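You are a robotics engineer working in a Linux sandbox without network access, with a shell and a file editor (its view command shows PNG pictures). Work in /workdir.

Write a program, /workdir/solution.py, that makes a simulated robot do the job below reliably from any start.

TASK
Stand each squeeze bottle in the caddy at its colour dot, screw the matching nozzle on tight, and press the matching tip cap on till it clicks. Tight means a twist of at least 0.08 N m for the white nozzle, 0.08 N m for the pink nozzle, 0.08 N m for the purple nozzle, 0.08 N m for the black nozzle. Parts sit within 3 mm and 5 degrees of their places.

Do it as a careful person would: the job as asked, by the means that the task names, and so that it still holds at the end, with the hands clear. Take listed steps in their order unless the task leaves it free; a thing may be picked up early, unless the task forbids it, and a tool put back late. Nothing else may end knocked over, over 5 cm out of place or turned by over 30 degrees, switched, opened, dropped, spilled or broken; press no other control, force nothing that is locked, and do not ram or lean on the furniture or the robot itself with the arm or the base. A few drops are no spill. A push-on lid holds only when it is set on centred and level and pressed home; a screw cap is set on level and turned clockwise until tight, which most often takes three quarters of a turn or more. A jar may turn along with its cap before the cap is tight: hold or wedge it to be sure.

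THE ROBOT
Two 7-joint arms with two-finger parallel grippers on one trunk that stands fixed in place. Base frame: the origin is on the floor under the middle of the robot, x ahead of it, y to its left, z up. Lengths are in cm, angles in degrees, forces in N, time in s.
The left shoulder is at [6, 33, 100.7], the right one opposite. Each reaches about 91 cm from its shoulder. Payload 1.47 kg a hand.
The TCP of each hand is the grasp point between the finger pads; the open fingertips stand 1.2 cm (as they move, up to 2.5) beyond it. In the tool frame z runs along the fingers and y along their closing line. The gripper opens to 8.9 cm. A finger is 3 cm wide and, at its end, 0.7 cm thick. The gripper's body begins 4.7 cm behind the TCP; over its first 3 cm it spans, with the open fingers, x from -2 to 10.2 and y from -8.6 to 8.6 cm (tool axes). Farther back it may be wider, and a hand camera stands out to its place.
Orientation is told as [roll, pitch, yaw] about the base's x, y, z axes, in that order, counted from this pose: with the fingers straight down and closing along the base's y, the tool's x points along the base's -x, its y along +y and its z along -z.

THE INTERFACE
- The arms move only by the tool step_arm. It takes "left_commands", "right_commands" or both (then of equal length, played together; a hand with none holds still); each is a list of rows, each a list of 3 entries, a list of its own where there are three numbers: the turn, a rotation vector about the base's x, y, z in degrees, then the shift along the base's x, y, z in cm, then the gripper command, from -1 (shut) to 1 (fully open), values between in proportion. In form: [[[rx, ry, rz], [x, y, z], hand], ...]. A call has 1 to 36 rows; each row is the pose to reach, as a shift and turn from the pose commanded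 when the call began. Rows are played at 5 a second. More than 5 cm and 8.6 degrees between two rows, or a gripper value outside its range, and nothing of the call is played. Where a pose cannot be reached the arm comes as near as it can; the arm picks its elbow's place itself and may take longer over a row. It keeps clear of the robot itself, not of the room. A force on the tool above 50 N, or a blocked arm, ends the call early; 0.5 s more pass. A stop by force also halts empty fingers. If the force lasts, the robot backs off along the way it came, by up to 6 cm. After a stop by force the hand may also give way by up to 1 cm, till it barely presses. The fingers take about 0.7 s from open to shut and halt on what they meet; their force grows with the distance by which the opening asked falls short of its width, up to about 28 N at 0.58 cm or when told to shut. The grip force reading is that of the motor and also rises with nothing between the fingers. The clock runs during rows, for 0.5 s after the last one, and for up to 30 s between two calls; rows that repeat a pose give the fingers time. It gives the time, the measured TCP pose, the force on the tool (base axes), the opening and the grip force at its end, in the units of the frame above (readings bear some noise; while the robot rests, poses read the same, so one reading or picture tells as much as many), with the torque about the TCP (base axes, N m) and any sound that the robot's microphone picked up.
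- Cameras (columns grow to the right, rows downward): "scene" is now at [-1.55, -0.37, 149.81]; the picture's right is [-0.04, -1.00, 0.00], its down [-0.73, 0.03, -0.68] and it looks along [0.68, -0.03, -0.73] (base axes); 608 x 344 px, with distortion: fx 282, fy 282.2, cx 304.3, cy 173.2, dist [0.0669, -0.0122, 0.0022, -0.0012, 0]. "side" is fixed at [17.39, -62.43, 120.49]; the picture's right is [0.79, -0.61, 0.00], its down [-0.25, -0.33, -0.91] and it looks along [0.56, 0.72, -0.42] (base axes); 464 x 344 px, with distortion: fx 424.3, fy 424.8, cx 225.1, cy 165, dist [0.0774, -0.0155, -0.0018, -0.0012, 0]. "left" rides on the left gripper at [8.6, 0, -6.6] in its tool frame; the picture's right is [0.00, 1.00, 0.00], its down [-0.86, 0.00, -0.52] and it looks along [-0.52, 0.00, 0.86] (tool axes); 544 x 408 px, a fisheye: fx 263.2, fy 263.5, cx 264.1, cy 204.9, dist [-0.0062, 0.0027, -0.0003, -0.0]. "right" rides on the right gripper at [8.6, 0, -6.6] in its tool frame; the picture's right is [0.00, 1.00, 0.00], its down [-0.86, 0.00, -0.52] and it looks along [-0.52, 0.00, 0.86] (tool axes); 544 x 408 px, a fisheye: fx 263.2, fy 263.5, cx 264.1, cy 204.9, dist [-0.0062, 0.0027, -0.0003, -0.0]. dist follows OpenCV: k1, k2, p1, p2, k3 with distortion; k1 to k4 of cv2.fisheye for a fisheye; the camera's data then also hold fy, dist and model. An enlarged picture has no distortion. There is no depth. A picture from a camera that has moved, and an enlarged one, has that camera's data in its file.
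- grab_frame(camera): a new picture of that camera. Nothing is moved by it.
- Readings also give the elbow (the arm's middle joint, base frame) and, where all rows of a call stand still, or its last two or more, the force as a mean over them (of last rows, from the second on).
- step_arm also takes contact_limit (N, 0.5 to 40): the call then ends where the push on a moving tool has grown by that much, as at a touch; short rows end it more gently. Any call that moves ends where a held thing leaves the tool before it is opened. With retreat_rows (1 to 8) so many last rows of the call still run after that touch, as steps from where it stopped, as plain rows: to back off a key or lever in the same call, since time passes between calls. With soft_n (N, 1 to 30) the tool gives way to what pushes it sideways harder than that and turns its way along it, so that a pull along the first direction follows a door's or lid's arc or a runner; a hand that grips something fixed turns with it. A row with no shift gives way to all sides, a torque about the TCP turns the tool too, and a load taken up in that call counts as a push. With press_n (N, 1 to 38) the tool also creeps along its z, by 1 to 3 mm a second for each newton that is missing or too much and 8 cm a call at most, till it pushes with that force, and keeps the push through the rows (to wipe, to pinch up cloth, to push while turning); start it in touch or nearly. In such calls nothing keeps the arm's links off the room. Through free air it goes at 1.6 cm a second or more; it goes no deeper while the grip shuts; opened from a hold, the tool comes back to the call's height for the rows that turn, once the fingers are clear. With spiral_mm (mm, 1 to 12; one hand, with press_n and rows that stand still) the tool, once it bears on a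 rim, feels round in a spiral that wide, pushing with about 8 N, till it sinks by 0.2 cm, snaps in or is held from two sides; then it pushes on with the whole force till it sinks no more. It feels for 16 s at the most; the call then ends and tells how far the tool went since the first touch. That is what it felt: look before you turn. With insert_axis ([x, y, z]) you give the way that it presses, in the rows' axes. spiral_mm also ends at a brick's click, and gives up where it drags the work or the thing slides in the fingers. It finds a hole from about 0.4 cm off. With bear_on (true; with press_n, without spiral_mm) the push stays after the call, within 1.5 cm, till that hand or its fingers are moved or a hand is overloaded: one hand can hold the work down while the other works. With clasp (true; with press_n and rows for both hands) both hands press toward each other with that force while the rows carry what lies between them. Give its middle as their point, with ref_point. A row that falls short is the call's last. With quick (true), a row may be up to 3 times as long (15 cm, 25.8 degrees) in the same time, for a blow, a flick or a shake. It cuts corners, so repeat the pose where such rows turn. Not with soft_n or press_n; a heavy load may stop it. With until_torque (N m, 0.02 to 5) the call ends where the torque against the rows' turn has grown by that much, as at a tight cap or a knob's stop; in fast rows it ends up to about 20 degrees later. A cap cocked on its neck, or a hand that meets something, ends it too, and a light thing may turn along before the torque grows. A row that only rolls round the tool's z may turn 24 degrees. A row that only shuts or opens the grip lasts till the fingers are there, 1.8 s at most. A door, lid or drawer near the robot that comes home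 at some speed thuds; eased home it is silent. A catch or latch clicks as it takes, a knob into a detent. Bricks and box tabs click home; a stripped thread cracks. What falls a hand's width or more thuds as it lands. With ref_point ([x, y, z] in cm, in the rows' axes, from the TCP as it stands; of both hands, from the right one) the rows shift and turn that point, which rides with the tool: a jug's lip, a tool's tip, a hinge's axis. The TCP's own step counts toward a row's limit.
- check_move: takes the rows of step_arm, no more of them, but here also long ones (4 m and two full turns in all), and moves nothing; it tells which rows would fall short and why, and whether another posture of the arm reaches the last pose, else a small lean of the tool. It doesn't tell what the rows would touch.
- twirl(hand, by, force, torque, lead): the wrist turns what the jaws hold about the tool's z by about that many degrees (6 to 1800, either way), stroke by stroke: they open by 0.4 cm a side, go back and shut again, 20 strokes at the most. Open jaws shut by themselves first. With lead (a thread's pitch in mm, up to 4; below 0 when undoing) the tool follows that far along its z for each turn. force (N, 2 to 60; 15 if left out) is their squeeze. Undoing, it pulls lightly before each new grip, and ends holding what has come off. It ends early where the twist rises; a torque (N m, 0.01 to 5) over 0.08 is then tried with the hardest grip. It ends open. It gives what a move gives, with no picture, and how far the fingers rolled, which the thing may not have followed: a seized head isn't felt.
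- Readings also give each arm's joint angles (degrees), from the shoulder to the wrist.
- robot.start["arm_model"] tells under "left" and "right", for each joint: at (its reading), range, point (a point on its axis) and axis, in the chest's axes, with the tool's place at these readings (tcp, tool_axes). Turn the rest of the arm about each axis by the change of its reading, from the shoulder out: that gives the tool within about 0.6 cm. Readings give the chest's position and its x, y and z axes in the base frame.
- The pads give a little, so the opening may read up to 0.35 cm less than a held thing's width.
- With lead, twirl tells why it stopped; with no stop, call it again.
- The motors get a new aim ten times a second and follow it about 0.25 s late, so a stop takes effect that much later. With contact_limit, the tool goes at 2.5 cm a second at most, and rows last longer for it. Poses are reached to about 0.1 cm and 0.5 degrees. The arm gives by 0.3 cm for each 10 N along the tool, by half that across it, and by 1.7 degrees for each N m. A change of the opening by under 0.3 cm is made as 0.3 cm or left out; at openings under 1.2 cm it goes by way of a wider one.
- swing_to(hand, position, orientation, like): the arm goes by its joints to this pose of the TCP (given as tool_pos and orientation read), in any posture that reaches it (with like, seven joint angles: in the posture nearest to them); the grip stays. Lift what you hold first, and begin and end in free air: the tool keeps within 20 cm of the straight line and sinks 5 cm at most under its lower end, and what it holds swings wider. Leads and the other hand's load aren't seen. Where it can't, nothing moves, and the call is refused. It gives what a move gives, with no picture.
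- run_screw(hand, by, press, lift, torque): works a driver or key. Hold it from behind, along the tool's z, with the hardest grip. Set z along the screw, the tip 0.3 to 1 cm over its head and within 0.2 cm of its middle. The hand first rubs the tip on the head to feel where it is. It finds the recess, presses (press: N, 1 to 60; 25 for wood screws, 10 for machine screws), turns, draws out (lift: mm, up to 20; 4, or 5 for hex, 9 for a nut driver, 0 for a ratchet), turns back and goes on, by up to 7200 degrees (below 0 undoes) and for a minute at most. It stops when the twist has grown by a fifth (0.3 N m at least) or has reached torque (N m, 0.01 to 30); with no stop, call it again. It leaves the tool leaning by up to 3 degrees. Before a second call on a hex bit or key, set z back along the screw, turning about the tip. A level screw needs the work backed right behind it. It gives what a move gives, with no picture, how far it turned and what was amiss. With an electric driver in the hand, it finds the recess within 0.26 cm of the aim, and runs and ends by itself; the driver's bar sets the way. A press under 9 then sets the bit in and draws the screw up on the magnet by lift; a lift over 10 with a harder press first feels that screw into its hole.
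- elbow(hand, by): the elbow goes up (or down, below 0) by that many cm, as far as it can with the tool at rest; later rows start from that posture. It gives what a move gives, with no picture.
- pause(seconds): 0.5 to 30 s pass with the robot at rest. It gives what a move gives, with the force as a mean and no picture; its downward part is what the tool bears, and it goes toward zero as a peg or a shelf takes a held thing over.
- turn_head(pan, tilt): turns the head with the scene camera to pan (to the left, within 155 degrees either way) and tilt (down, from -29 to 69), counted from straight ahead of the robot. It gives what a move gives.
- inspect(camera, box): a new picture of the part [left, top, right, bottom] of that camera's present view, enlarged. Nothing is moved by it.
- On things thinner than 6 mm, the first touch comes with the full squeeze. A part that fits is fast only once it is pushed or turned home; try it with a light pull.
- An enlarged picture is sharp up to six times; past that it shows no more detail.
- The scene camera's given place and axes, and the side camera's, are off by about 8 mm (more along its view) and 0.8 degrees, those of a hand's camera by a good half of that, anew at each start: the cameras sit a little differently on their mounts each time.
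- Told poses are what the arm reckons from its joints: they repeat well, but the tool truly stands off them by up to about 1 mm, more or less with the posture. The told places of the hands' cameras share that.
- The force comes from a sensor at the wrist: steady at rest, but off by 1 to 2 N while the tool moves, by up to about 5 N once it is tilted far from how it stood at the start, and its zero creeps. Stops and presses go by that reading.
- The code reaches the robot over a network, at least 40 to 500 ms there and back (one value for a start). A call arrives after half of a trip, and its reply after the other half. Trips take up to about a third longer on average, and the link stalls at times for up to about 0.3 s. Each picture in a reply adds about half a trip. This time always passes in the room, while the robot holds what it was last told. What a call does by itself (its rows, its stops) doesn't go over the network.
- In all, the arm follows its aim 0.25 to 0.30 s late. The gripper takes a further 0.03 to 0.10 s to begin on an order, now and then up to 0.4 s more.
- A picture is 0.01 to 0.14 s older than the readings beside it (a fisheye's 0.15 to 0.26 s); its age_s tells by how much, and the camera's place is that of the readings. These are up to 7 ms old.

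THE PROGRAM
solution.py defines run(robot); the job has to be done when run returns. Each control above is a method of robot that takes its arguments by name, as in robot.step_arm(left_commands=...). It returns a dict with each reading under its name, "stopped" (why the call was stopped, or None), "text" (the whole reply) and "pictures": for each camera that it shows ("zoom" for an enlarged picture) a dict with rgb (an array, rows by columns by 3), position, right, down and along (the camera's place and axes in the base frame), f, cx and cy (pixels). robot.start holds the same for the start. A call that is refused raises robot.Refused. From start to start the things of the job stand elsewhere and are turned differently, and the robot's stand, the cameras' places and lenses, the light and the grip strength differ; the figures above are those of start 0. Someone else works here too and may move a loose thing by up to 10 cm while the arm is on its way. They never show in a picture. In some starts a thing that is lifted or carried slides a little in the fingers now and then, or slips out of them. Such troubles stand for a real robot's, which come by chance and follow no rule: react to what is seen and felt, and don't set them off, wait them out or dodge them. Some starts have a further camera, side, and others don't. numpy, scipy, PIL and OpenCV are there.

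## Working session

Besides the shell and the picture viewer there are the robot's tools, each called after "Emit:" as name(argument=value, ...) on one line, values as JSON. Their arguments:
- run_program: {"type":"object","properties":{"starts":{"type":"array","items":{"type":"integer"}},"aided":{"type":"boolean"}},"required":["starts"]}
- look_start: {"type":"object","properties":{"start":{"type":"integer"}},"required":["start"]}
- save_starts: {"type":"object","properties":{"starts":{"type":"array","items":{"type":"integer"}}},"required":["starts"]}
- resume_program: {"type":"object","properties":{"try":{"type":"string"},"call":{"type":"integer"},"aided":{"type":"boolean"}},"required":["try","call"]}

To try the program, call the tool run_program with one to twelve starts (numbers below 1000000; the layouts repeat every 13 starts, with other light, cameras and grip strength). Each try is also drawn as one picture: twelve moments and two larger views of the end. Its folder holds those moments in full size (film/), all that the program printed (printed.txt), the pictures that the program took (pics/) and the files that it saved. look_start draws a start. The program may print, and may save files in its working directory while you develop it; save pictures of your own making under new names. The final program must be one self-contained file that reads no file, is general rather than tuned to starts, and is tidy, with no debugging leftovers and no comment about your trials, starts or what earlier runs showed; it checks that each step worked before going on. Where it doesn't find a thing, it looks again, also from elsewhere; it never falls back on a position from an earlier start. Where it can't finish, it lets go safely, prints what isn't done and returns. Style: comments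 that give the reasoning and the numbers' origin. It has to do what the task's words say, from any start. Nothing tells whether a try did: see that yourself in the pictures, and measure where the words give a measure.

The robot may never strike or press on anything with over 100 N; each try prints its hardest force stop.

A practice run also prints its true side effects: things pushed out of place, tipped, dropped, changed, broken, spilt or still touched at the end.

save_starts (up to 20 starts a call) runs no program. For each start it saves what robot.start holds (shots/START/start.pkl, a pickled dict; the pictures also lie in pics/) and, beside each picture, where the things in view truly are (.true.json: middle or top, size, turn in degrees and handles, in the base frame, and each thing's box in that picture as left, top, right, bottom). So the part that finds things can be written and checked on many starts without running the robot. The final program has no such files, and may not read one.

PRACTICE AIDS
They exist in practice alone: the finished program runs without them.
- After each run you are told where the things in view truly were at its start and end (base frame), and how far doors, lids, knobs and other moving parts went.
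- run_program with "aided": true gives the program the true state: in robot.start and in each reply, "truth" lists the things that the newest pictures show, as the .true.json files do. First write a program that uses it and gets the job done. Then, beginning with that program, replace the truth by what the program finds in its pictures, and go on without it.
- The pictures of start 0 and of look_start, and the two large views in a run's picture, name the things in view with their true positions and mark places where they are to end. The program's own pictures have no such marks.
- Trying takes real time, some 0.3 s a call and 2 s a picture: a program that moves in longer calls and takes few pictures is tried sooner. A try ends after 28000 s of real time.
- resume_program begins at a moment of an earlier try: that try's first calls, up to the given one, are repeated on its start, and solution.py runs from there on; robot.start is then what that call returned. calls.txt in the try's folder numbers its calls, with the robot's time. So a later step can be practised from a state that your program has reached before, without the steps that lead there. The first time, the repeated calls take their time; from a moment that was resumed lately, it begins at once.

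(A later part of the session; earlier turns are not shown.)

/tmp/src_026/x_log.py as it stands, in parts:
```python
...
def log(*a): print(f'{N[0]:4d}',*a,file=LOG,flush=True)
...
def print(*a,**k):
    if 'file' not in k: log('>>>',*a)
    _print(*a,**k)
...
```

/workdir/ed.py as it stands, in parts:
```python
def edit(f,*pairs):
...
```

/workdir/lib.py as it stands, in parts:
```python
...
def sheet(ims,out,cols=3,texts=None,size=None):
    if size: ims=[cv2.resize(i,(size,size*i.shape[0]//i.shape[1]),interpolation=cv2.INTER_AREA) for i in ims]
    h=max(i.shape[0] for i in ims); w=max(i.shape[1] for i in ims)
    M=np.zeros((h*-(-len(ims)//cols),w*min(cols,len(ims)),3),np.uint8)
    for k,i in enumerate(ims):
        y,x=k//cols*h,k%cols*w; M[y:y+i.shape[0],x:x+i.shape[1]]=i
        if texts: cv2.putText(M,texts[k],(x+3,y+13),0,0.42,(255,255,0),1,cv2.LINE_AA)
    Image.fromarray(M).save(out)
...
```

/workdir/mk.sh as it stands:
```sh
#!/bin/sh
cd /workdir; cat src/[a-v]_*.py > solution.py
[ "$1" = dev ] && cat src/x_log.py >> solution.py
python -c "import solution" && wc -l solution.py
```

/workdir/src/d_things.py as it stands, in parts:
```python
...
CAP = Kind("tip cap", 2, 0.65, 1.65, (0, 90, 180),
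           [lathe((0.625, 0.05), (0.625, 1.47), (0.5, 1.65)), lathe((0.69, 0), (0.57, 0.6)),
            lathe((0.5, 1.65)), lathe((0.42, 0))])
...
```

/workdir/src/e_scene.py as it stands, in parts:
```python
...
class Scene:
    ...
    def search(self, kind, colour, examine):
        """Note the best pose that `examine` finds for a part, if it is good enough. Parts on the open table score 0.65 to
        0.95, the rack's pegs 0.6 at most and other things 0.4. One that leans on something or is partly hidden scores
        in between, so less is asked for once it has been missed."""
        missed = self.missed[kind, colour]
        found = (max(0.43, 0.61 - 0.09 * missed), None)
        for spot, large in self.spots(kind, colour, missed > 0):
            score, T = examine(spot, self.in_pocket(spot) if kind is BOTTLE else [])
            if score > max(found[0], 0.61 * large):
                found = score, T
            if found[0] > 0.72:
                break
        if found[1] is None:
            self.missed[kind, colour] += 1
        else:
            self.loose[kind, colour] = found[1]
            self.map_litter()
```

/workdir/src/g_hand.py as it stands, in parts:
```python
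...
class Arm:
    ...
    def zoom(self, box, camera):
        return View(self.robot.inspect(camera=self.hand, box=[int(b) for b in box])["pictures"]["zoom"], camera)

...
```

Emit:
run_program(starts=[2,7], aided=true)

```text
start 2: the program ran to its end; ended at 1546 s after 968 calls; force stops 0; side effects: none; picture: runs/030_start2/film.png
truly, at the start (base frame, cm): bottle caddy middle [78.8, 9.7, 75.6], turned -86.0 degrees; white squeeze bottle middle [55.6, -3.1, 77.8], turned -63.0 degrees; pink squeeze bottle middle [77.2, 32.7, 77.8], turned -156.0 degrees; purple squeeze bottle middle [67.5, -0.4, 77.8], turned 13.0 degrees; black squeeze bottle middle [70.7, 34.3, 77.8], turned -16.0 degrees; white nozzle middle [70.7, 16.3, 75.3], turned 86.0 degrees; white tip cap middle [63.0, 15.2, 74.7], turned -4.0 degrees; pink nozzle middle [63.1, 5.1, 75.3], turned -90.0 degrees; pink tip cap middle [56.0, 20.8, 74.7], turned -3.0 degrees; purple nozzle middle [65.9, 26.1, 75.3], turned -170.0 degrees; purple tip cap middle [51.9, 12.0, 74.7], turned 56.0 degrees; black nozzle middle [70.0, 8.3, 75.3], turned 16.0 degrees; black tip cap middle [52.9, 6.7, 74.7], turned -161.0 degrees; green dosing cup middle [54.2, -14.8, 76.0], turned 180.0 degrees; green dosing cup middle [54.2, -21.4, 76.0], turned 180.0 degrees; green dosing cup middle [54.2, -28.0, 76.0], turned 180.0 degrees
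truly, at the end (base frame, cm): bottle caddy middle [78.8, 9.7, 75.6], turned -86.0 degrees; white squeeze bottle middle [79.0, 18.7, 78.6], turned -89.0 degrees; pink squeeze bottle middle [79.4, 12.7, 78.6], turned -178.0 degrees; purple squeeze bottle middle [79.8, 6.7, 78.6], turned 2.0 degrees; black squeeze bottle middle [80.3, 0.7, 78.6], turned -86.0 degrees; white nozzle middle [79.0, 18.7, 83.0], turned 1.0 degrees; white tip cap middle [79.0, 18.7, 84.5], turned -168.0 degrees; pink nozzle middle [79.4, 12.7, 83.0], turned 31.0 degrees; pink tip cap middle [79.4, 12.7, 84.5], turned -160.0 degrees; purple nozzle middle [79.8, 6.7, 83.0], turned 2.0 degrees; purple tip cap middle [79.8, 6.7, 84.5], turned -138.0 degrees; black nozzle middle [80.3, 0.7, 83.0], turned -12.0 degrees; black tip cap middle [80.3, 0.7, 84.5], turned -175.0 degrees; label card middle [62.0, 58.0, 91.1], turned -90.0 degrees; green dosing cup middle [54.2, -41.2, 76.0], turned 180.0 degrees; green dosing cup middle [54.2, -34.6, 76.0], turned 180.0 degrees
truly, parts that move: top sink unit drawer slides from 0 (shut) to 475 (open) mm: 0 at the start, 0 to 0 on the way, 0 at the end
SPOIL bottle 1
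trouble: the bottle has slid too far in the fingers to be set in its place
purple bottle: in place
SPOIL bottle 5
trouble: the bottle has slid too far in the fingers to be set in its place
white bottle: in place
black bottle: in place
pink bottle: in place
SPOIL nozzle 1
trouble: the nozzle has slid too far in the fingers to be set in its place
purple nozzle: in place
purple nozzle: turned by 909 degrees, to a twist of 0.25 N m
SPOIL nozzle 5
trouble: the nozzle has slid too far in the fingers to be set in its place
pink nozzle: in place
pink nozzle: turned by 906 degrees, to a twist of 0.39 N m
white nozzle: in place
white nozzle: turned by 911 degrees, to a twist of 0.19 N m
black nozzle: in place
black nozzle: turned by 909 degrees, to a twist of 0.36 N m
SPOIL tip cap 1
trouble: the tip cap has slid too far in the fingers to be set in its place
purple tip cap: in place
SPOIL tip cap 5
trouble: the tip cap has slid too far in the fingers to be set in its place
trouble: the jaws shut to 0.00 cm, which is not a tip cap's width
white tip cap: in place
black tip cap: in place
pink tip cap: in place
white: done
pink: done
purple: done
black: done
968 calls, 804s real, cpu 113s

start 7: the program ran to its end; ended at 1701 s after 1008 calls; force stops 0; side effects: none; picture: runs/030_start7/film.png
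truly, at the start (base frame, cm): bottle caddy middle [79.5, -3.2, 75.6], turned -97.0 degrees; white squeeze bottle middle [65.4, -15.5, 77.8], turned -82.0 degrees; pink squeeze bottle middle [67.3, 4.2, 77.8], turned 70.0 degrees; purple squeeze bottle middle [65.8, -23.5, 77.8], turned 158.0 degrees; black squeeze bottle middle [58.7, 16.9, 77.8], turned 153.0 degrees; white nozzle middle [69.5, -2.4, 75.3], turned -80.0 degrees; white tip cap middle [52.3, 2.6, 74.8], turned -171.0 degrees; pink nozzle middle [57.3, -17.7, 75.3], turned 98.0 degrees; pink tip cap middle [54.5, -2.1, 74.7], turned -163.0 degrees; purple nozzle middle [64.7, 11.2, 75.3], turned -96.0 degrees; purple tip cap middle [58.4, -1.1, 74.7], turned 136.0 degrees; black nozzle middle [61.6, -6.5, 75.3], turned 40.0 degrees; black tip cap middle [53.0, 6.6, 74.7], turned -98.0 degrees; label card middle [62.0, 43.0, 91.1], turned -90.0 degrees; green dosing cup middle [54.2, -29.8, 76.0], turned 180.0 degrees; green dosing cup middle [54.2, -36.4, 76.0], turned 180.0 degrees
truly, at the end (base frame, cm): bottle caddy middle [79.5, -3.2, 75.6], turned -97.0 degrees; white squeeze bottle middle [81.4, 5.7, 78.6], turned -99.0 degrees; pink squeeze bottle middle [80.6, -0.3, 78.6], turned 81.0 degrees; purple squeeze bottle middle [79.9, -6.2, 78.6], turned 170.0 degrees; black squeeze bottle middle [79.1, -12.2, 78.6], turned 81.0 degrees; white nozzle middle [81.4, 5.7, 83.0], turned 21.0 degrees; white tip cap middle [81.4, 5.7, 84.5], turned 167.0 degrees; pink nozzle middle [80.6, -0.3, 83.0], turned -8.0 degrees; pink tip cap middle [80.6, -0.3, 84.5], turned -160.0 degrees; purple nozzle middle [79.9, -6.2, 83.0], turned -23.0 degrees; purple tip cap middle [79.9, -6.2, 84.5], turned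 131.0 degrees; black nozzle middle [79.1, -12.2, 83.0], turned -25.0 degrees; black tip cap middle [79.1, -12.2, 84.5], turned 155.0 degrees; label card middle [62.0, 43.0, 91.1], turned -90.0 degrees; green dosing cup middle [54.2, -49.6, 76.0], turned 180.0 degrees; green dosing cup middle [54.2, -43.0, 76.0], turned 180.0 degrees
truly, parts that move: top sink unit drawer slides from 0 (shut) to 475 (open) mm: 0 at the start, 0 to 0 on the way, 0 at the end
SPOIL bottle 1
trouble: the bottle has slid too far in the fingers to be set in its place
pink bottle: in place
SPOIL bottle 5
trouble: the bottle has slid too far in the fingers to be set in its place
purple bottle: in place
black bottle: in place
white bottle: in place
SPOIL nozzle 1
trouble: the nozzle has slid too far in the fingers to be set in its place
white nozzle: in place
white nozzle: turned by 907 degrees, to a twist of 0.25 N m
trouble: the jaws shut to 0.00 cm, which is not a nozzle's width
SPOIL nozzle 5
trouble: the nozzle has slid too far in the fingers to be set in its place
black nozzle: in place
black nozzle: turned by 908 degrees, to a twist of 0.40 N m
pink nozzle: in place
pink nozzle: turned by 904 degrees, to a twist of 0.35 N m
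purple nozzle: in place
purple nozzle: turned by 906 degrees, to a twist of 0.36 N m
SPOIL tip cap 1
trouble: the tip cap has slid too far in the fingers to be set in its place
white tip cap: in place
SPOIL tip cap 5
trouble: the tip cap has slid too far in the fingers to be set in its place
black tip cap: in place
purple tip cap: in place
pink tip cap: in place
white: done
pink: done
purple: done
black: done
1008 calls, 853s real, cpu 115s
```

```bash
cd /workdir && for r in 030_start2 030_start7; do echo == $r; grep -B14 -A32 "jaws shut to" runs/$r/log.txt | grep -v " sw " | cut -c1-190 | grep -v "fit close_look.* 0\.[0-4]" | head -40; done
```

```text
== 030_start2
 823 1345s st l 3 [56.87  0.26 82.62] w 2.73 F [-0.57 -0.84 -0.21] Mz 0.01   
 824 1350s st l 17 [56.91  0.23 76.69] w 2.73 F [-0.42 -0.68 -0.05] Mz 0.01  {'contact_limit': 3.5} 
 825 1351s st l 1 [56.91  0.22 76.59] w 0.0 F [-0.53 -0.7  -0.03] Mz 0.01   
 826 1352s st l 1 [56.91  0.22 76.6 ] w 2.67 F [-0.57 -0.64 -0.05] Mz 0.01   
 827 1353s st l 1 [56.92  0.23 76.6 ] w 2.67 F [-0.53 -0.62 -0.05] Mz 0.01   
 828 1355s st l 7 [56.89  0.23 82.73] w 2.67 F [-0.34 -0.66 -0.01] Mz 0.0   
 828 >>> trouble: the jaws shut to 0.00 cm, which is not a tip cap's width
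 828 == survey
 830 1359s st l 3 [ 53.43  -2.62 106.64] w 2.67 F [ 0.05 -0.62 -0.31] Mz 0.04   
 831 1361s st l 1 [ 53.44  -2.61 106.63] w 8.88 F [ 0.13 -0.54 -0.45] Mz 0.04   
 833    fit find_caddy caddy 0.87 moved 0.03 0.1 bottle caddy err [ 0.29 -0.04  0.14] tilt 0.0/0 yaw -0.1
 833 == audit
 834 1363s st l 4 [ 54.8   -2.59 106.  ] w 8.88 F [ 0.45 -0.24 -0.64] Mz 0.03   
 835    fit audit nozzle 0.69 moved 0.22 0.0 white nozzle err [ 0.09 -0.11  0.36] tilt 0.0/0 yaw 3.0
 836    fit audit nozzle 0.69 moved 0.16 0.0 pink nozzle err [0.12 0.01 0.21] tilt 0.0/0 yaw -11.0
 837    fit audit tip cap 0.76 moved 0.25 0.0 purple tip cap err [ 0.08 -0.02  0.31] tilt 0.0/0 yaw -22.9
 838    fit audit nozzle 0.69 moved 0.23 0.0 black nozzle err [ 0.19 -0.06  0.21] tilt 0.0/0 yaw 3.0
 839 1366s st l 4 [ 53.41  -2.65 106.66] w 8.88 F [ 0.09 -0.48 -0.76] Mz 0.04   
 840    rec 840 white tip cap [51.74  1.51 74.83] 0.71 white tip cap err [0.23 0.01 0.09] tilt 90.0/90 yaw -0.4
 841    rec 841 white tip cap [ 80.67 -44.18  74.83] 0.45 purple tip cap err [  0.93 -51.3   -9.81] tilt 90.0/0 yaw 44.8
 842    rec 842 white tip cap [ 80.86 -42.8   74.83] 0.36 purple tip cap err [  0.82 -50.11  -9.81] tilt 90.0/0 yaw 37.9
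 843    rec 843 white tip cap [ 75.67 -42.41  74.83] 0.18 white tip cap err [ 23.79 -44.51   0.09] tilt 90.0/90 yaw 19.1
 844    rec 844 white tip cap [ 60.27 -15.06  74.83] 0.51 white tip cap err [  8.53 -16.88   0.09] tilt 90.0/90 yaw -0.4
 845    rec 845 white tip cap [ 64.68 -15.06  74.83] 0.49 white tip cap err [ 12.91 -16.62   0.09] tilt 90.0/90 yaw -0.4
 846    rec 846 white tip cap [ 60.27 -41.14  74.83] 0.66 white tip cap err [  8.69 -42.79   0.09] tilt 90.0/90 yaw -1.1
 846 == pick tip cap white left
 847 1372s st l 1 [ 53.46  -2.63 106.65] w 2.65 F [ 0.04 -0.46 -0.49] Mz 0.03   
 849 1375s st l 3 [52.19  1.53 82.71] w 2.65 F [-0.48 -0.75  0.1 ] Mz 0.01   
== 030_start7
 387 620s st l 3 [64.76 11.   82.82] w 3.91 F [-0.54  0.3   0.23] Mz 0.02   
 388 624s st l 17 [64.66 10.95 76.87] w 3.91 F [-0.98 -0.11  0.02] Mz 0.03  {'contact_limit': 3.5} 
 389 626s st l 1 [64.67 10.95 76.87] w 0.0 F [-1.02 -0.11  0.18] Mz 0.04   
 390 627s st l 1 [64.67 10.95 76.87] w 4.01 F [-1.02 -0.09  0.18] Mz 0.04   
 391 628s st l 1 [64.67 10.95 76.87] w 4.01 F [-1.04 -0.08  0.17] Mz 0.04   
 392 630s st l 6 [64.7  10.93 82.87] w 4.01 F [-0.97  0.54  0.11] Mz 0.04   
 392 >>> trouble: the jaws shut to 0.00 cm, which is not a nozzle's width
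 392 == survey
 395 635s st l 3 [ 53.5  -17.   106.63] w 4.01 F [-1.81 -0.62  0.75] Mz 0.04   
 396 636s st l 1 [ 53.5  -17.   106.63] w 8.87 F [-1.8  -0.62  0.74] Mz 0.04   
 398    fit find_caddy caddy 0.83 moved 0.10 0.2 bottle caddy err [0.18 0.05 0.1 ] tilt 0.0/0 yaw -0.3
 398 == audit
 399 639s st l 4 [ 54.89 -17.01 106.  ] w 8.87 F [-2.11 -0.84  1.49] Mz 0.07   
 400    fit audit nozzle 0.65 moved 0.34 0.0 white nozzle err [ 0.1  -0.15  0.34] tilt 0.0/0 yaw -12.4
 401    fit audit bottle 0.59 moved 0.26 0.0 pink squeeze bottle err [0.3  0.06 0.06] tilt 0.0/0 yaw -0.4
 402    fit audit bottle 0.69 moved 0.34 0.0 purple squeeze bottle err [ 0.31  0.08 -0.06] tilt 0.0/0 yaw -0.0
 403    fit audit bottle 0.69 moved 0.36 0.0 black squeeze bottle err [ 0.38 -0.03 -0.11] tilt 0.0/0 yaw 0.5
 404 642s st l 4 [ 53.5  -17.03 106.65] w 8.87 F [-2.06 -0.55  1.02] Mz 0.04   
 405    rec 405 purple nozzle [68.18  3.5  75.75] 0.87 purple nozzle err [ 0.25 -0.04 -0.01] tilt 90.0/90 yaw 0.1
 405 == pick nozzle purple left
 406 646s st l 1 [ 53.51 -17.02 106.65] w 4.01 F [-1.84 -0.74  0.97] Mz 0.04   
 408 649s st l 3 [68.6   4.08 82.85] w 4.01 F [-0.52  0.05 -0.22] Mz 0.02   
```

```bash
cd /workdir && python - <<'E'
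import glob,re,collections,numpy as np
T=collections.defaultdict(list);F=collections.defaultdict(list)
for f in sorted(glob.glob('runs/0*/log.txt')):
    if int(f[5:8])<19: continue
    for l in open(f):
        m=re.search(r'rec (\d+) (\w+) (bottle|nozzle|tip cap) \[(.*?)\] ([\d.]+) (.*) err \[(.*?)\] tilt ([\d.]+)',l)
        if m:
            spot=np.array(m[4].split(),float); e=np.linalg.norm(np.array(m[7].split(),float)); k=m[2],m[3]
            (T if e<1.5 and m[6].startswith(m[2]) else F)[k].append((float(m[5]),f[5:-8],int(m[1]),spot.round(0).tolist(),float(m[8]),round(e,1)))
for k in sorted(T):
    s=np.array([x[0] for x in T[k]]); fs=sorted(F[k],reverse=True)
    print(k,len(s),np.percentile(s,[0,2,10,50]).round(2),'false',len(fs),[x[0] for x in fs[:6]])
for k in sorted(F):
    for x in sorted(F[k],reverse=True):
        if x[0]>0.57: print(k,x)
E
```

```text
('black', 'bottle') 172 [0.31 0.37 0.39 0.67] false 166 [0.63, 0.62, 0.61, 0.59, 0.54, 0.53]
('black', 'nozzle') 70 [0.64 0.79 0.81 0.84] false 44 [0.54, 0.53, 0.23, 0.23, 0.22, 0.22]
('black', 'tip cap') 92 [0.78 0.79 0.8  0.85] false 23 [0.58, 0.57, 0.55, 0.55, 0.55, 0.48]
('pink', 'bottle') 166 [0.3  0.3  0.4  0.68] false 56 [0.61, 0.61, 0.61, 0.6, 0.6, 0.6]
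('pink', 'nozzle') 75 [0.21 0.48 0.76 0.9 ] false 8 [0.31, 0.24, 0.2, 0.2, 0.18, 0.15]
('pink', 'tip cap') 76 [0.21 0.31 0.73 0.9 ] false 1 [0.17]
('purple', 'bottle') 89 [0.54 0.56 0.65 0.76] false 7 [0.6, 0.53, 0.5, 0.42, 0.42, 0.13]
('purple', 'nozzle') 70 [0.65 0.65 0.85 0.9 ] false 70 [0.67, 0.61, 0.61, 0.6, 0.6, 0.56]
('purple', 'tip cap') 78 [0.64 0.69 0.84 0.91] false 87 [0.54, 0.52, 0.52, 0.5, 0.47, 0.46]
('white', 'bottle') 119 [0.32 0.37 0.55 0.76] false 190 [0.63, 0.62, 0.59, 0.58, 0.58, 0.56]
('white', 'nozzle') 93 [0.26 0.27 0.36 0.77] false 333 [0.51, 0.5, 0.49, 0.49, 0.49, 0.49]
('white', 'tip cap') 83 [0.5  0.64 0.67 0.74] false 186 [0.78, 0.78, 0.78, 0.75, 0.74, 0.73]
('black', 'bottle') (0.63, '024_start8', 255, [76.0, -6.0, 78.0], 90.0, np.float64(2.1))
('black', 'bottle') (0.62, '024_start8', 256, [80.0, -5.0, 78.0], 90.0, np.float64(2.1))
('black', 'bottle') (0.61, '024_start8', 379, [80.0, -8.0, 78.0], 90.0, np.float64(2.4))
('black', 'bottle') (0.59, '024_start8', 380, [75.0, -8.0, 78.0], 90.0, np.float64(2.4))
('black', 'tip cap') (0.58, '022_start4', 205, [88.0, -8.0, 75.0], 90.0, np.float64(19.2))
('pink', 'bottle') (0.61, '025_start10', 151, [73.0, 15.0, 78.0], 90.0, np.float64(2.1))
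('pink', 'bottle') (0.61, '024_start6', 255, [83.0, -0.0, 78.0], 90.0, np.float64(3.2))
('pink', 'bottle') (0.61, '024_start6', 201, [83.0, -0.0, 78.0], 90.0, np.float64(3.2))
('pink', 'bottle') (0.6, '025_start10', 233, [73.0, 15.0, 78.0], 90.0, np.float64(2.1))
('pink', 'bottle') (0.6, '025_start10', 232, [69.0, 14.0, 78.0], 90.0, np.float64(2.1))
('pink', 'bottle') (0.6, '025_start10', 150, [69.0, 15.0, 78.0], 90.0, np.float64(2.1))
('pink', 'bottle') (0.6, '024_start6', 508, [83.0, -0.0, 78.0], 90.0, np.float64(3.2))
('pink', 'bottle') (0.6, '024_start6', 406, [82.0, -0.0, 78.0], 90.0, np.float64(3.2))
('pink', 'bottle') (0.6, '024_start6', 300, [83.0, 0.0, 78.0], 90.0, np.float64(3.2))
('pink', 'bottle') (0.59, '024_start6', 480, [83.0, 0.0, 78.0], 90.0, np.float64(3.2))
('purple', 'bottle') (0.6, '025_start0', 142, [84.0, -2.0, 78.0], 90.0, np.float64(3.4))
('purple', 'nozzle') (0.67, '023_start7', 1104, [77.0, -6.0, 79.0], 120.0, np.float64(5.6))
('purple', 'nozzle') (0.61, '023_start7', 1173, [83.0, -4.0, 79.0], 120.0, np.float64(7.0))
('purple', 'nozzle') (0.61, '023_start7', 1089, [83.0, -4.0, 79.0], 120.0, np.float64(7.0))
('purple', 'nozzle') (0.6, '023_start7', 1131, [83.0, -4.0, 79.0], 120.0, np.float64(6.6))
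('purple', 'nozzle') (0.6, '023_start7', 1064, [83.0, -8.0, 79.0], 120.0, np.float64(7.0))
('white', 'bottle') (0.63, '024_start6', 193, [81.0, -13.0, 78.0], 68.0, np.float64(0.2))
('white', 'bottle') (0.62, '024_start6', 194, [79.0, -12.0, 81.0], 68.0, np.float64(0.2))
('white', 'bottle') (0.59, '024_start6', 232, [81.0, -14.0, 78.0], 90.0, np.float64(3.4))
('white', 'bottle') (0.58, '024_start6', 236, [62.0, -29.0, 78.0], 90.0, np.float64(25.7))
('white', 'bottle') (0.58, '022_start2', 146, [62.0, -15.0, 78.0], 90.0, np.float64(27.9))
('white', 'tip cap') (0.78, '025_start3', 43, [59.0, 3.0, 75.0], 0.0, np.float64(0.3))
('white', 'tip cap') (0.78, '023_start3', 43, [59.0, 3.0, 75.0], 0.0, np.float64(0.2))
('white', 'tip cap') (0.78, '020_start133', 41, [59.0, 3.0, 75.0], 0.0, np.float64(0.2))
('white', 'tip cap') (0.75, '030_start2', 43, [60.0, -41.0, 75.0], 90.0, np.float64(48.5))
('white', 'tip cap') (0.74, '022_start2', 43, [60.0, -41.0, 75.0], 90.0, np.float64(48.5))
('white', 'tip cap') (0.73, '023_start2', 48, [62.0, -41.0, 75.0], 90.0, np.float64(48.4))
('white', 'tip cap') (0.72, '024_start2', 43, [60.0, -41.0, 75.0], 90.0, np.float64(48.4))
('white', 'tip cap') (0.72, '023_start2', 43, [60.0, -41.0, 75.0], 90.0, np.float64(48.4))
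('white', 'tip cap') (0.67, '024_start2', 48, [62.0, -41.0, 75.0], 90.0, np.float64(48.4))
('white', 'tip cap') (0.66, '030_start2', 846, [60.0, -41.0, 75.0], 90.0, np.float64(43.7))
('white', 'tip cap') (0.63, '023_start2', 47, [60.0, -39.0, 75.0], 90.0, np.float64(47.4))
('white', 'tip cap') (0.62, '020_start139', 51, [60.0, -40.0, 75.0], 90.0, np.float64(31.7))
('white', 'tip cap') (0.61, '024_start2', 47, [60.0, -39.0, 75.0], 90.0, np.float64(47.4))
('white', 'tip cap') (0.59, '030_start7', 40, [60.0, -30.0, 75.0], 90.0, np.float64(29.0))
('white', 'tip cap') (0.59, '023_start7', 40, [60.0, -30.0, 75.0], 90.0, np.float64(29.0))
('white', 'tip cap') (0.59, '022_start7', 40, [60.0, -30.0, 75.0], 90.0, np.float64(29.0))
('white', 'tip cap') (0.59, '019_start120', 46, [63.0, -38.0, 75.0], 90.0, np.float64(41.2))
```

```bash
cd /workdir && grep -n "rec .* white tip cap \[\|== pick tip cap white\|== survey" runs/030_start2/log.txt | cut -c1-150 | head -50; python - <<'E'
from lib import *
import re
def pic(run,n):
    # picture numbers run ahead of call numbers: match by order of inspect calls
    calls=[int(l.split()[0]) for l in open(f'runs/{run}/calls.txt') if 'inspect' in l]
    fs=sorted(glob.glob(f'runs/{run}/pics/*zoom.png'),key=lambda f:int(re.findall(r'(\d+)_zoom',f)[0]))
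    return np.array(Image.open(fs[calls.index(n)]).convert('RGB'))
it=[('030_start2',n) for n in (26,27,43,44,840,846)]
ims=[];tx=[]
for r,n in it:
    try: ims.append(pic(r,n)); tx.append(f'{r} {n}')
    except ValueError: print('no',n)
sheet(ims,'v/m.png',3,tx,450)
E
grep -n "inspect" runs/030_start2/calls.txt | head -14 | tr '\n' ';'
```

```text
1:   0 == survey
42:  42    rec 42 white tip cap [63.11 15.16 74.83] 0.68 white tip cap err [ 0.16  0.04 -0.01] tilt 90.0/90 yaw -0.5
43:  43    rec 43 white tip cap [ 60.27 -40.93  74.83] 0.75 black tip cap err [  7.44 -47.93  -0.01] tilt 90.0/90 yaw -21.4
72:  64 == survey
109:  95 == survey
162: 141 == survey
179: 158    rec 158 white tip cap [63.12 15.23 74.83] 0.80 white tip cap err [ 0.18 -0.02 -0.01] tilt 90.0/90 yaw -0.8
208: 181 == survey
243: 211 == survey
278: 241 == survey
338: 270 == survey
467: 368 == survey
533: 403 == survey
665: 503 == survey
794: 602 == survey
923: 701 == survey
970: 729 == survey
1029: 769 == survey
1036: 776 == pick tip cap white left
1085: 806 == survey
1097: 818    rec 818 white tip cap [56.64  0.22 74.83] 0.84 white tip cap err [0.14 0.04 0.09] tilt 90.0/90 yaw -0.9
1098: 818 == pick tip cap white left
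1125: 828 == survey
1137: 840    rec 840 white tip cap [51.74  1.51 74.83] 0.71 white tip cap err [0.23 0.01 0.09] tilt 90.0/90 yaw -0.4
1138: 841    rec 841 white tip cap [ 80.67 -44.18  74.83] 0.45 purple tip cap err [  0.93 -51.3   -9.81] tilt 90.0/0 yaw 44.8
1139: 842    rec 842 white tip cap [ 80.86 -42.8   74.83] 0.36 purple tip cap err [  0.82 -50.11  -9.81] tilt 90.0/0 yaw 37.9
1140: 843    rec 843 white tip cap [ 75.67 -42.41  74.83] 0.18 white tip cap err [ 23.79 -44.51   0.09] tilt 90.0/90 yaw 19.1
1141: 844    rec 844 white tip cap [ 60.27 -15.06  74.83] 0.51 white tip cap err [  8.53 -16.88   0.09] tilt 90.0/90 yaw -0.4
1142: 845    rec 845 white tip cap [ 64.68 -15.06  74.83] 0.49 white tip cap err [ 12.91 -16.62   0.09] tilt 90.0/90 yaw -0.4
1143: 846    rec 846 white tip cap [ 60.27 -41.14  74.83] 0.66 white tip cap err [  8.69 -42.79   0.09] tilt 90.0/90 yaw -1.1
1144: 846 == pick tip cap white left
1189: 873 == survey
1250: 917 == survey
1303: 952 == survey
no 26
no 27
17:17 23.4 s inspect;18:18 23.7 s inspect;21:21 26.4 s inspect;24:24 29.2 s inspect;29:29 35.6 s inspect;30:30 35.8 s inspect;31:31 36.4 s inspect;32:32 37.5 s inspect;33:33 38.5 s inspect;34:34 39.6 s inspect;35:35 40.5 s inspect;36:36 41.5 s inspect;37:37 42.3 s inspect;38:38 43.5 s inspect;
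```

View /workdir/v/m.png

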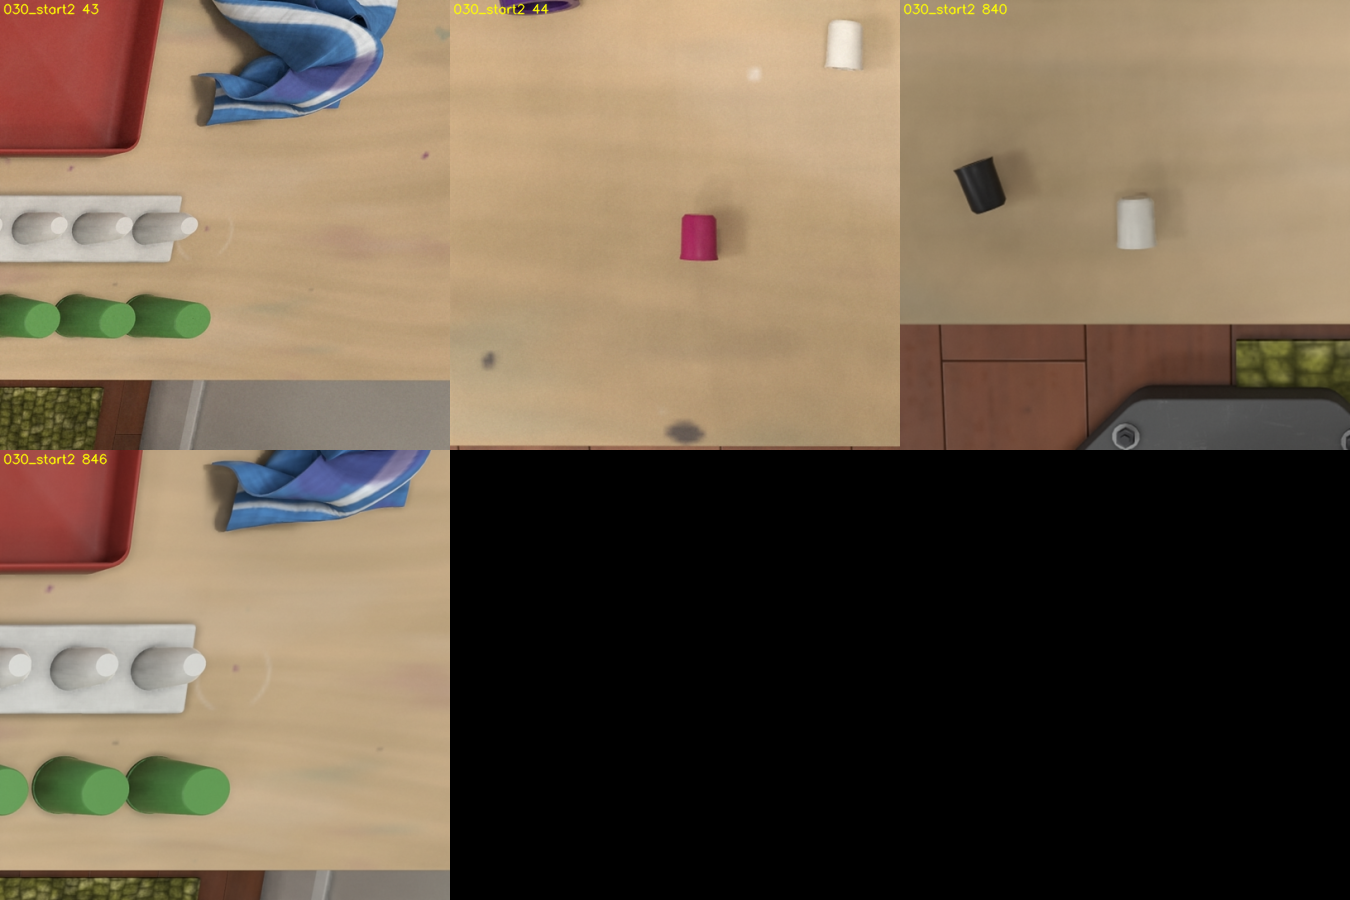

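```bash
cd /workdir && cat > /tmp/e4.py <<'E'
from ed import edit
edit('src/e_scene.py',('''            if score > max(found[0], 0.61 * large):
                found = score, T
''','''            doubt = 0.15 if large and kind is CAP else 0        # seen at a slant, a peg's tip passes for a cap with up to 0.75
            if score > 0.61 * large and score - doubt > found[0]:
                found = score - doubt, T
'''),('''Parts on the open table score 0.65 to
        0.95, the rack's pegs 0.6 at most and other things 0.4. One that leans on something or is partly hidden scores
        in between, so less is asked for once it has been missed."""''','''Parts on the open table score 0.65 to
        0.95, the rack's large patch up to 0.6 and other things 0.4. One that leans on something or is partly hidden scores
        in between, so less is asked for once it has been missed."""'''))
E
PYTHONPATH=. python /tmp/e4.py && ./mk.sh dev && echo "3000 4500 3" > limit.txt && awk 'length>130{print FILENAME":"FNR}' src/[a-v]_*.py
```

```text
1966 solution.py
```

Emit:
run_program(starts=[2,7,9], aided=true)

```text
start 2: the program ran to its end; ended at 100 s after 95 calls; force stops 0; side effects: none; picture: runs/031_start2/film.png
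truly, at the start (base frame, cm): bottle caddy middle [78.8, 9.7, 75.6], turned -86.0 degrees; white squeeze bottle middle [55.6, -3.1, 77.8], turned -63.0 degrees; pink squeeze bottle middle [77.2, 32.7, 77.8], turned -156.0 degrees; purple squeeze bottle middle [67.5, -0.4, 77.8], turned 13.0 degrees; black squeeze bottle middle [70.7, 34.3, 77.8], turned -16.0 degrees; white nozzle middle [70.7, 16.3, 75.3], turned 86.0 degrees; white tip cap middle [63.0, 15.2, 74.7], turned -4.0 degrees; pink nozzle middle [63.1, 5.1, 75.3], turned -90.0 degrees; pink tip cap middle [56.0, 20.8, 74.7], turned -3.0 degrees; purple nozzle middle [65.9, 26.1, 75.3], turned -170.0 degrees; purple tip cap middle [51.9, 12.0, 74.7], turned 56.0 degrees; black nozzle middle [70.0, 8.3, 75.3], turned 16.0 degrees; black tip cap middle [52.9, 6.7, 74.7], turned -161.0 degrees; green dosing cup middle [54.2, -14.8, 76.0], turned 180.0 degrees; green dosing cup middle [54.2, -21.4, 76.0], turned 180.0 degrees; green dosing cup middle [54.2, -28.0, 76.0], turned 180.0 degrees
truly, at the end (base frame, cm): bottle caddy middle [78.8, 9.7, 75.6], turned -86.0 degrees; white squeeze bottle middle [55.6, -3.1, 77.8], turned -63.0 degrees; pink squeeze bottle middle [77.2, 32.7, 77.8], turned -156.0 degrees; purple squeeze bottle middle [67.5, -0.4, 77.8], turned 13.0 degrees; black squeeze bottle middle [70.7, 34.3, 77.8], turned -16.0 degrees; white nozzle middle [70.7, 16.3, 75.3], turned 86.0 degrees; white tip cap middle [63.0, 15.2, 74.7], turned -4.0 degrees; pink nozzle middle [63.1, 5.1, 75.3], turned -90.0 degrees; pink tip cap middle [56.0, 20.8, 74.7], turned -3.0 degrees; purple nozzle middle [65.9, 26.1, 75.3], turned -170.0 degrees; purple tip cap middle [51.9, 12.0, 74.7], turned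 56.0 degrees; black nozzle middle [70.0, 8.3, 75.3], turned 16.0 degrees; black tip cap middle [52.9, 6.7, 74.7], turned -161.0 degrees; label card middle [62.0, 58.0, 91.1], turned -90.0 degrees; green dosing cup middle [54.2, -14.8, 76.0], turned 180.0 degrees
51 calls []
17 calls []
27 calls []
white: NOT DONE: bottle stood in the caddy, nozzle screwed tight, tip cap pressed on
pink: NOT DONE: bottle stood in the caddy, nozzle screwed tight, tip cap pressed on
purple: NOT DONE: bottle stood in the caddy, nozzle screwed tight, tip cap pressed on
black: NOT DONE: bottle stood in the caddy, nozzle screwed tight, tip cap pressed on
95 calls, 107s real, cpu 45s

start 7: the program ran to its end; ended at 108 s after 100 calls; force stops 0; side effects: none; picture: runs/031_start7/film.png
truly, at the start (base frame, cm): bottle caddy middle [79.5, -3.2, 75.6], turned -97.0 degrees; white squeeze bottle middle [65.4, -15.5, 77.8], turned -82.0 degrees; pink squeeze bottle middle [67.3, 4.2, 77.8], turned 70.0 degrees; purple squeeze bottle middle [65.8, -23.5, 77.8], turned 158.0 degrees; black squeeze bottle middle [58.7, 16.9, 77.8], turned 153.0 degrees; white nozzle middle [69.5, -2.4, 75.3], turned -80.0 degrees; white tip cap middle [52.3, 2.6, 74.8], turned -171.0 degrees; pink nozzle middle [57.3, -17.7, 75.3], turned 98.0 degrees; pink tip cap middle [54.5, -2.1, 74.7], turned -163.0 degrees; purple nozzle middle [64.7, 11.2, 75.3], turned -96.0 degrees; purple tip cap middle [58.4, -1.1, 74.7], turned 136.0 degrees; black nozzle middle [61.6, -6.5, 75.3], turned 40.0 degrees; black tip cap middle [53.0, 6.6, 74.7], turned -98.0 degrees; label card middle [62.0, 43.0, 91.1], turned -90.0 degrees; green dosing cup middle [54.2, -29.8, 76.0], turned 180.0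 degrees; green dosing cup middle [54.2, -36.4, 76.0], turned 180.0 degrees
truly, at the end (base frame, cm): bottle caddy middle [79.5, -3.2, 75.6], turned -97.0 degrees; white squeeze bottle middle [65.4, -15.5, 77.8], turned -82.0 degrees; pink squeeze bottle middle [67.3, 4.2, 77.8], turned 70.0 degrees; purple squeeze bottle middle [65.8, -23.5, 77.8], turned 158.0 degrees; black squeeze bottle middle [58.7, 16.9, 77.8], turned 153.0 degrees; white nozzle middle [69.5, -2.4, 75.3], turned -80.0 degrees; white tip cap middle [52.3, 2.6, 74.8], turned -171.0 degrees; pink nozzle middle [57.3, -17.7, 75.3], turned 98.0 degrees; pink tip cap middle [54.5, -2.1, 74.7], turned -163.0 degrees; purple nozzle middle [64.7, 11.2, 75.3], turned -96.0 degrees; purple tip cap middle [58.4, -1.1, 74.7], turned 136.0 degrees; black nozzle middle [61.6, -6.5, 75.3], turned 40.0 degrees; black tip cap middle [53.0, 6.6, 74.7], turned -98.0 degrees; label card middle [62.0, 43.0, 91.1], turned -90.0 degrees; date stamp middle [80.0, 38.0, 94.8], turned -90.0 degrees
47 calls []
27 calls []
26 calls []
white: NOT DONE: bottle stood in the caddy, nozzle screwed tight, tip cap pressed on
pink: NOT DONE: bottle stood in the caddy, nozzle screwed tight, tip cap pressed on
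purple: NOT DONE: bottle stood in the caddy, nozzle screwed tight, tip cap pressed on
black: NOT DONE: bottle stood in the caddy, nozzle screwed tight, tip cap pressed on
100 calls, 109s real, cpu 44s

start 9: the program ran to its end; ended at 156 s after 112 calls; force stops 0; side effects: none; picture: runs/031_start9/film.png
truly, at the start (base frame, cm): bottle caddy middle [78.6, 5.9, 75.6], turned -97.0 degrees; white squeeze bottle middle [62.4, -15.0, 77.8], turned -105.0 degrees; pink squeeze bottle middle [73.4, 28.6, 77.8], turned 3.0 degrees; purple squeeze bottle middle [67.5, -7.5, 77.8], turned 11.0 degrees; black squeeze bottle middle [69.5, 12.9, 77.8], turned -176.0 degrees; white nozzle middle [67.8, -0.6, 75.3], turned -68.0 degrees; white tip cap middle [54.4, 10.7, 74.8], turned 153.0 degrees; pink nozzle middle [62.5, -0.3, 75.3], turned 74.0 degrees; pink tip cap middle [58.6, 27.7, 74.7], turned 40.0 degrees; purple nozzle middle [60.0, 16.2, 75.3], turned 146.0 degrees; purple tip cap middle [60.3, -7.6, 74.7], turned 121.0 degrees; black nozzle middle [61.0, 8.0, 75.3], turned -147.0 degrees; black tip cap middle [54.2, 7.3, 74.7], turned 167.0 degrees; green dosing cup middle [54.2, -19.8, 76.0], turned 180.0 degrees; green dosing cup middle [54.2, -26.4, 76.0], turned 180.0 degrees; label card middle [62.0, 53.0, 91.1], turned -90.0 degrees
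truly, at the end (base frame, cm): bottle caddy middle [78.6, 5.9, 75.6], turned -97.0 degrees; white squeeze bottle middle [62.4, -15.0, 77.8], turned -105.0 degrees; pink squeeze bottle middle [73.4, 28.6, 77.8], turned 3.0 degrees; purple squeeze bottle middle [67.5, -7.5, 77.8], turned 11.0 degrees; black squeeze bottle middle [69.5, 12.9, 77.8], turned -176.0 degrees; white nozzle middle [67.8, -0.6, 75.3], turned -68.0 degrees; white tip cap middle [54.4, 10.7, 74.8], turned 153.0 degrees; pink nozzle middle [62.5, -0.3, 75.3], turned 74.0 degrees; pink tip cap middle [58.6, 27.7, 74.7], turned 40.0 degrees; purple nozzle middle [60.0, 16.2, 75.3], turned 146.0 degrees; purple tip cap middle [60.3, -7.6, 74.7], turned 121.0 degrees; black nozzle middle [61.0, 8.0, 75.3], turned -147.0 degrees; black tip cap middle [54.2, 7.3, 74.7], turned 167.0 degrees; label card middle [62.0, 53.0, 91.1], turned -90.0 degrees; date stamp middle [80.0, 48.0, 94.8], turned -90.0 degrees
58 calls []
24 calls []
30 calls []
white: NOT DONE: bottle stood in the caddy, nozzle screwed tight, tip cap pressed on
pink: NOT DONE: bottle stood in the caddy, nozzle screwed tight, tip cap pressed on
purple: NOT DONE: bottle stood in the caddy, nozzle screwed tight, tip cap pressed on
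black: NOT DONE: bottle stood in the caddy, nozzle screwed tight, tip cap pressed on
112 calls, 131s real, cpu 52s
```

```bash
cd /workdir && grep "white tip cap \[" runs/031_start2/log.txt | cut -c1-110 | head -4; echo "3000 4500" > limit.txt; ./mk.sh && grep -c "Proxy\|open(" solution.py; rm -rf /tmp/src_032; cp -r src /tmp/src_032; cp solution.py /tmp/solution_032.py
```

```text
  42    rec 42 white tip cap [63.11 15.16 74.83] 0.69 white tip cap err [ 0.11  0.05 -0.01] tilt 90.0/90 yaw -
  43    rec 43 white tip cap [ 60.17 -41.02  74.83] 0.71 black tip cap err [  7.38 -47.85  -0.01] tilt 90.0/90
  44    rec 44 white tip cap [ 64.58 -15.04  74.83] 0.49 black tip cap err [ 11.81 -22.25  -0.01] tilt 90.0/90
  45    rec 45 white tip cap [ 60.27 -15.04  74.83] 0.47 black tip cap err [  7.15 -22.24  -0.01] tilt 90.0/90
1833 solution.py
0
```

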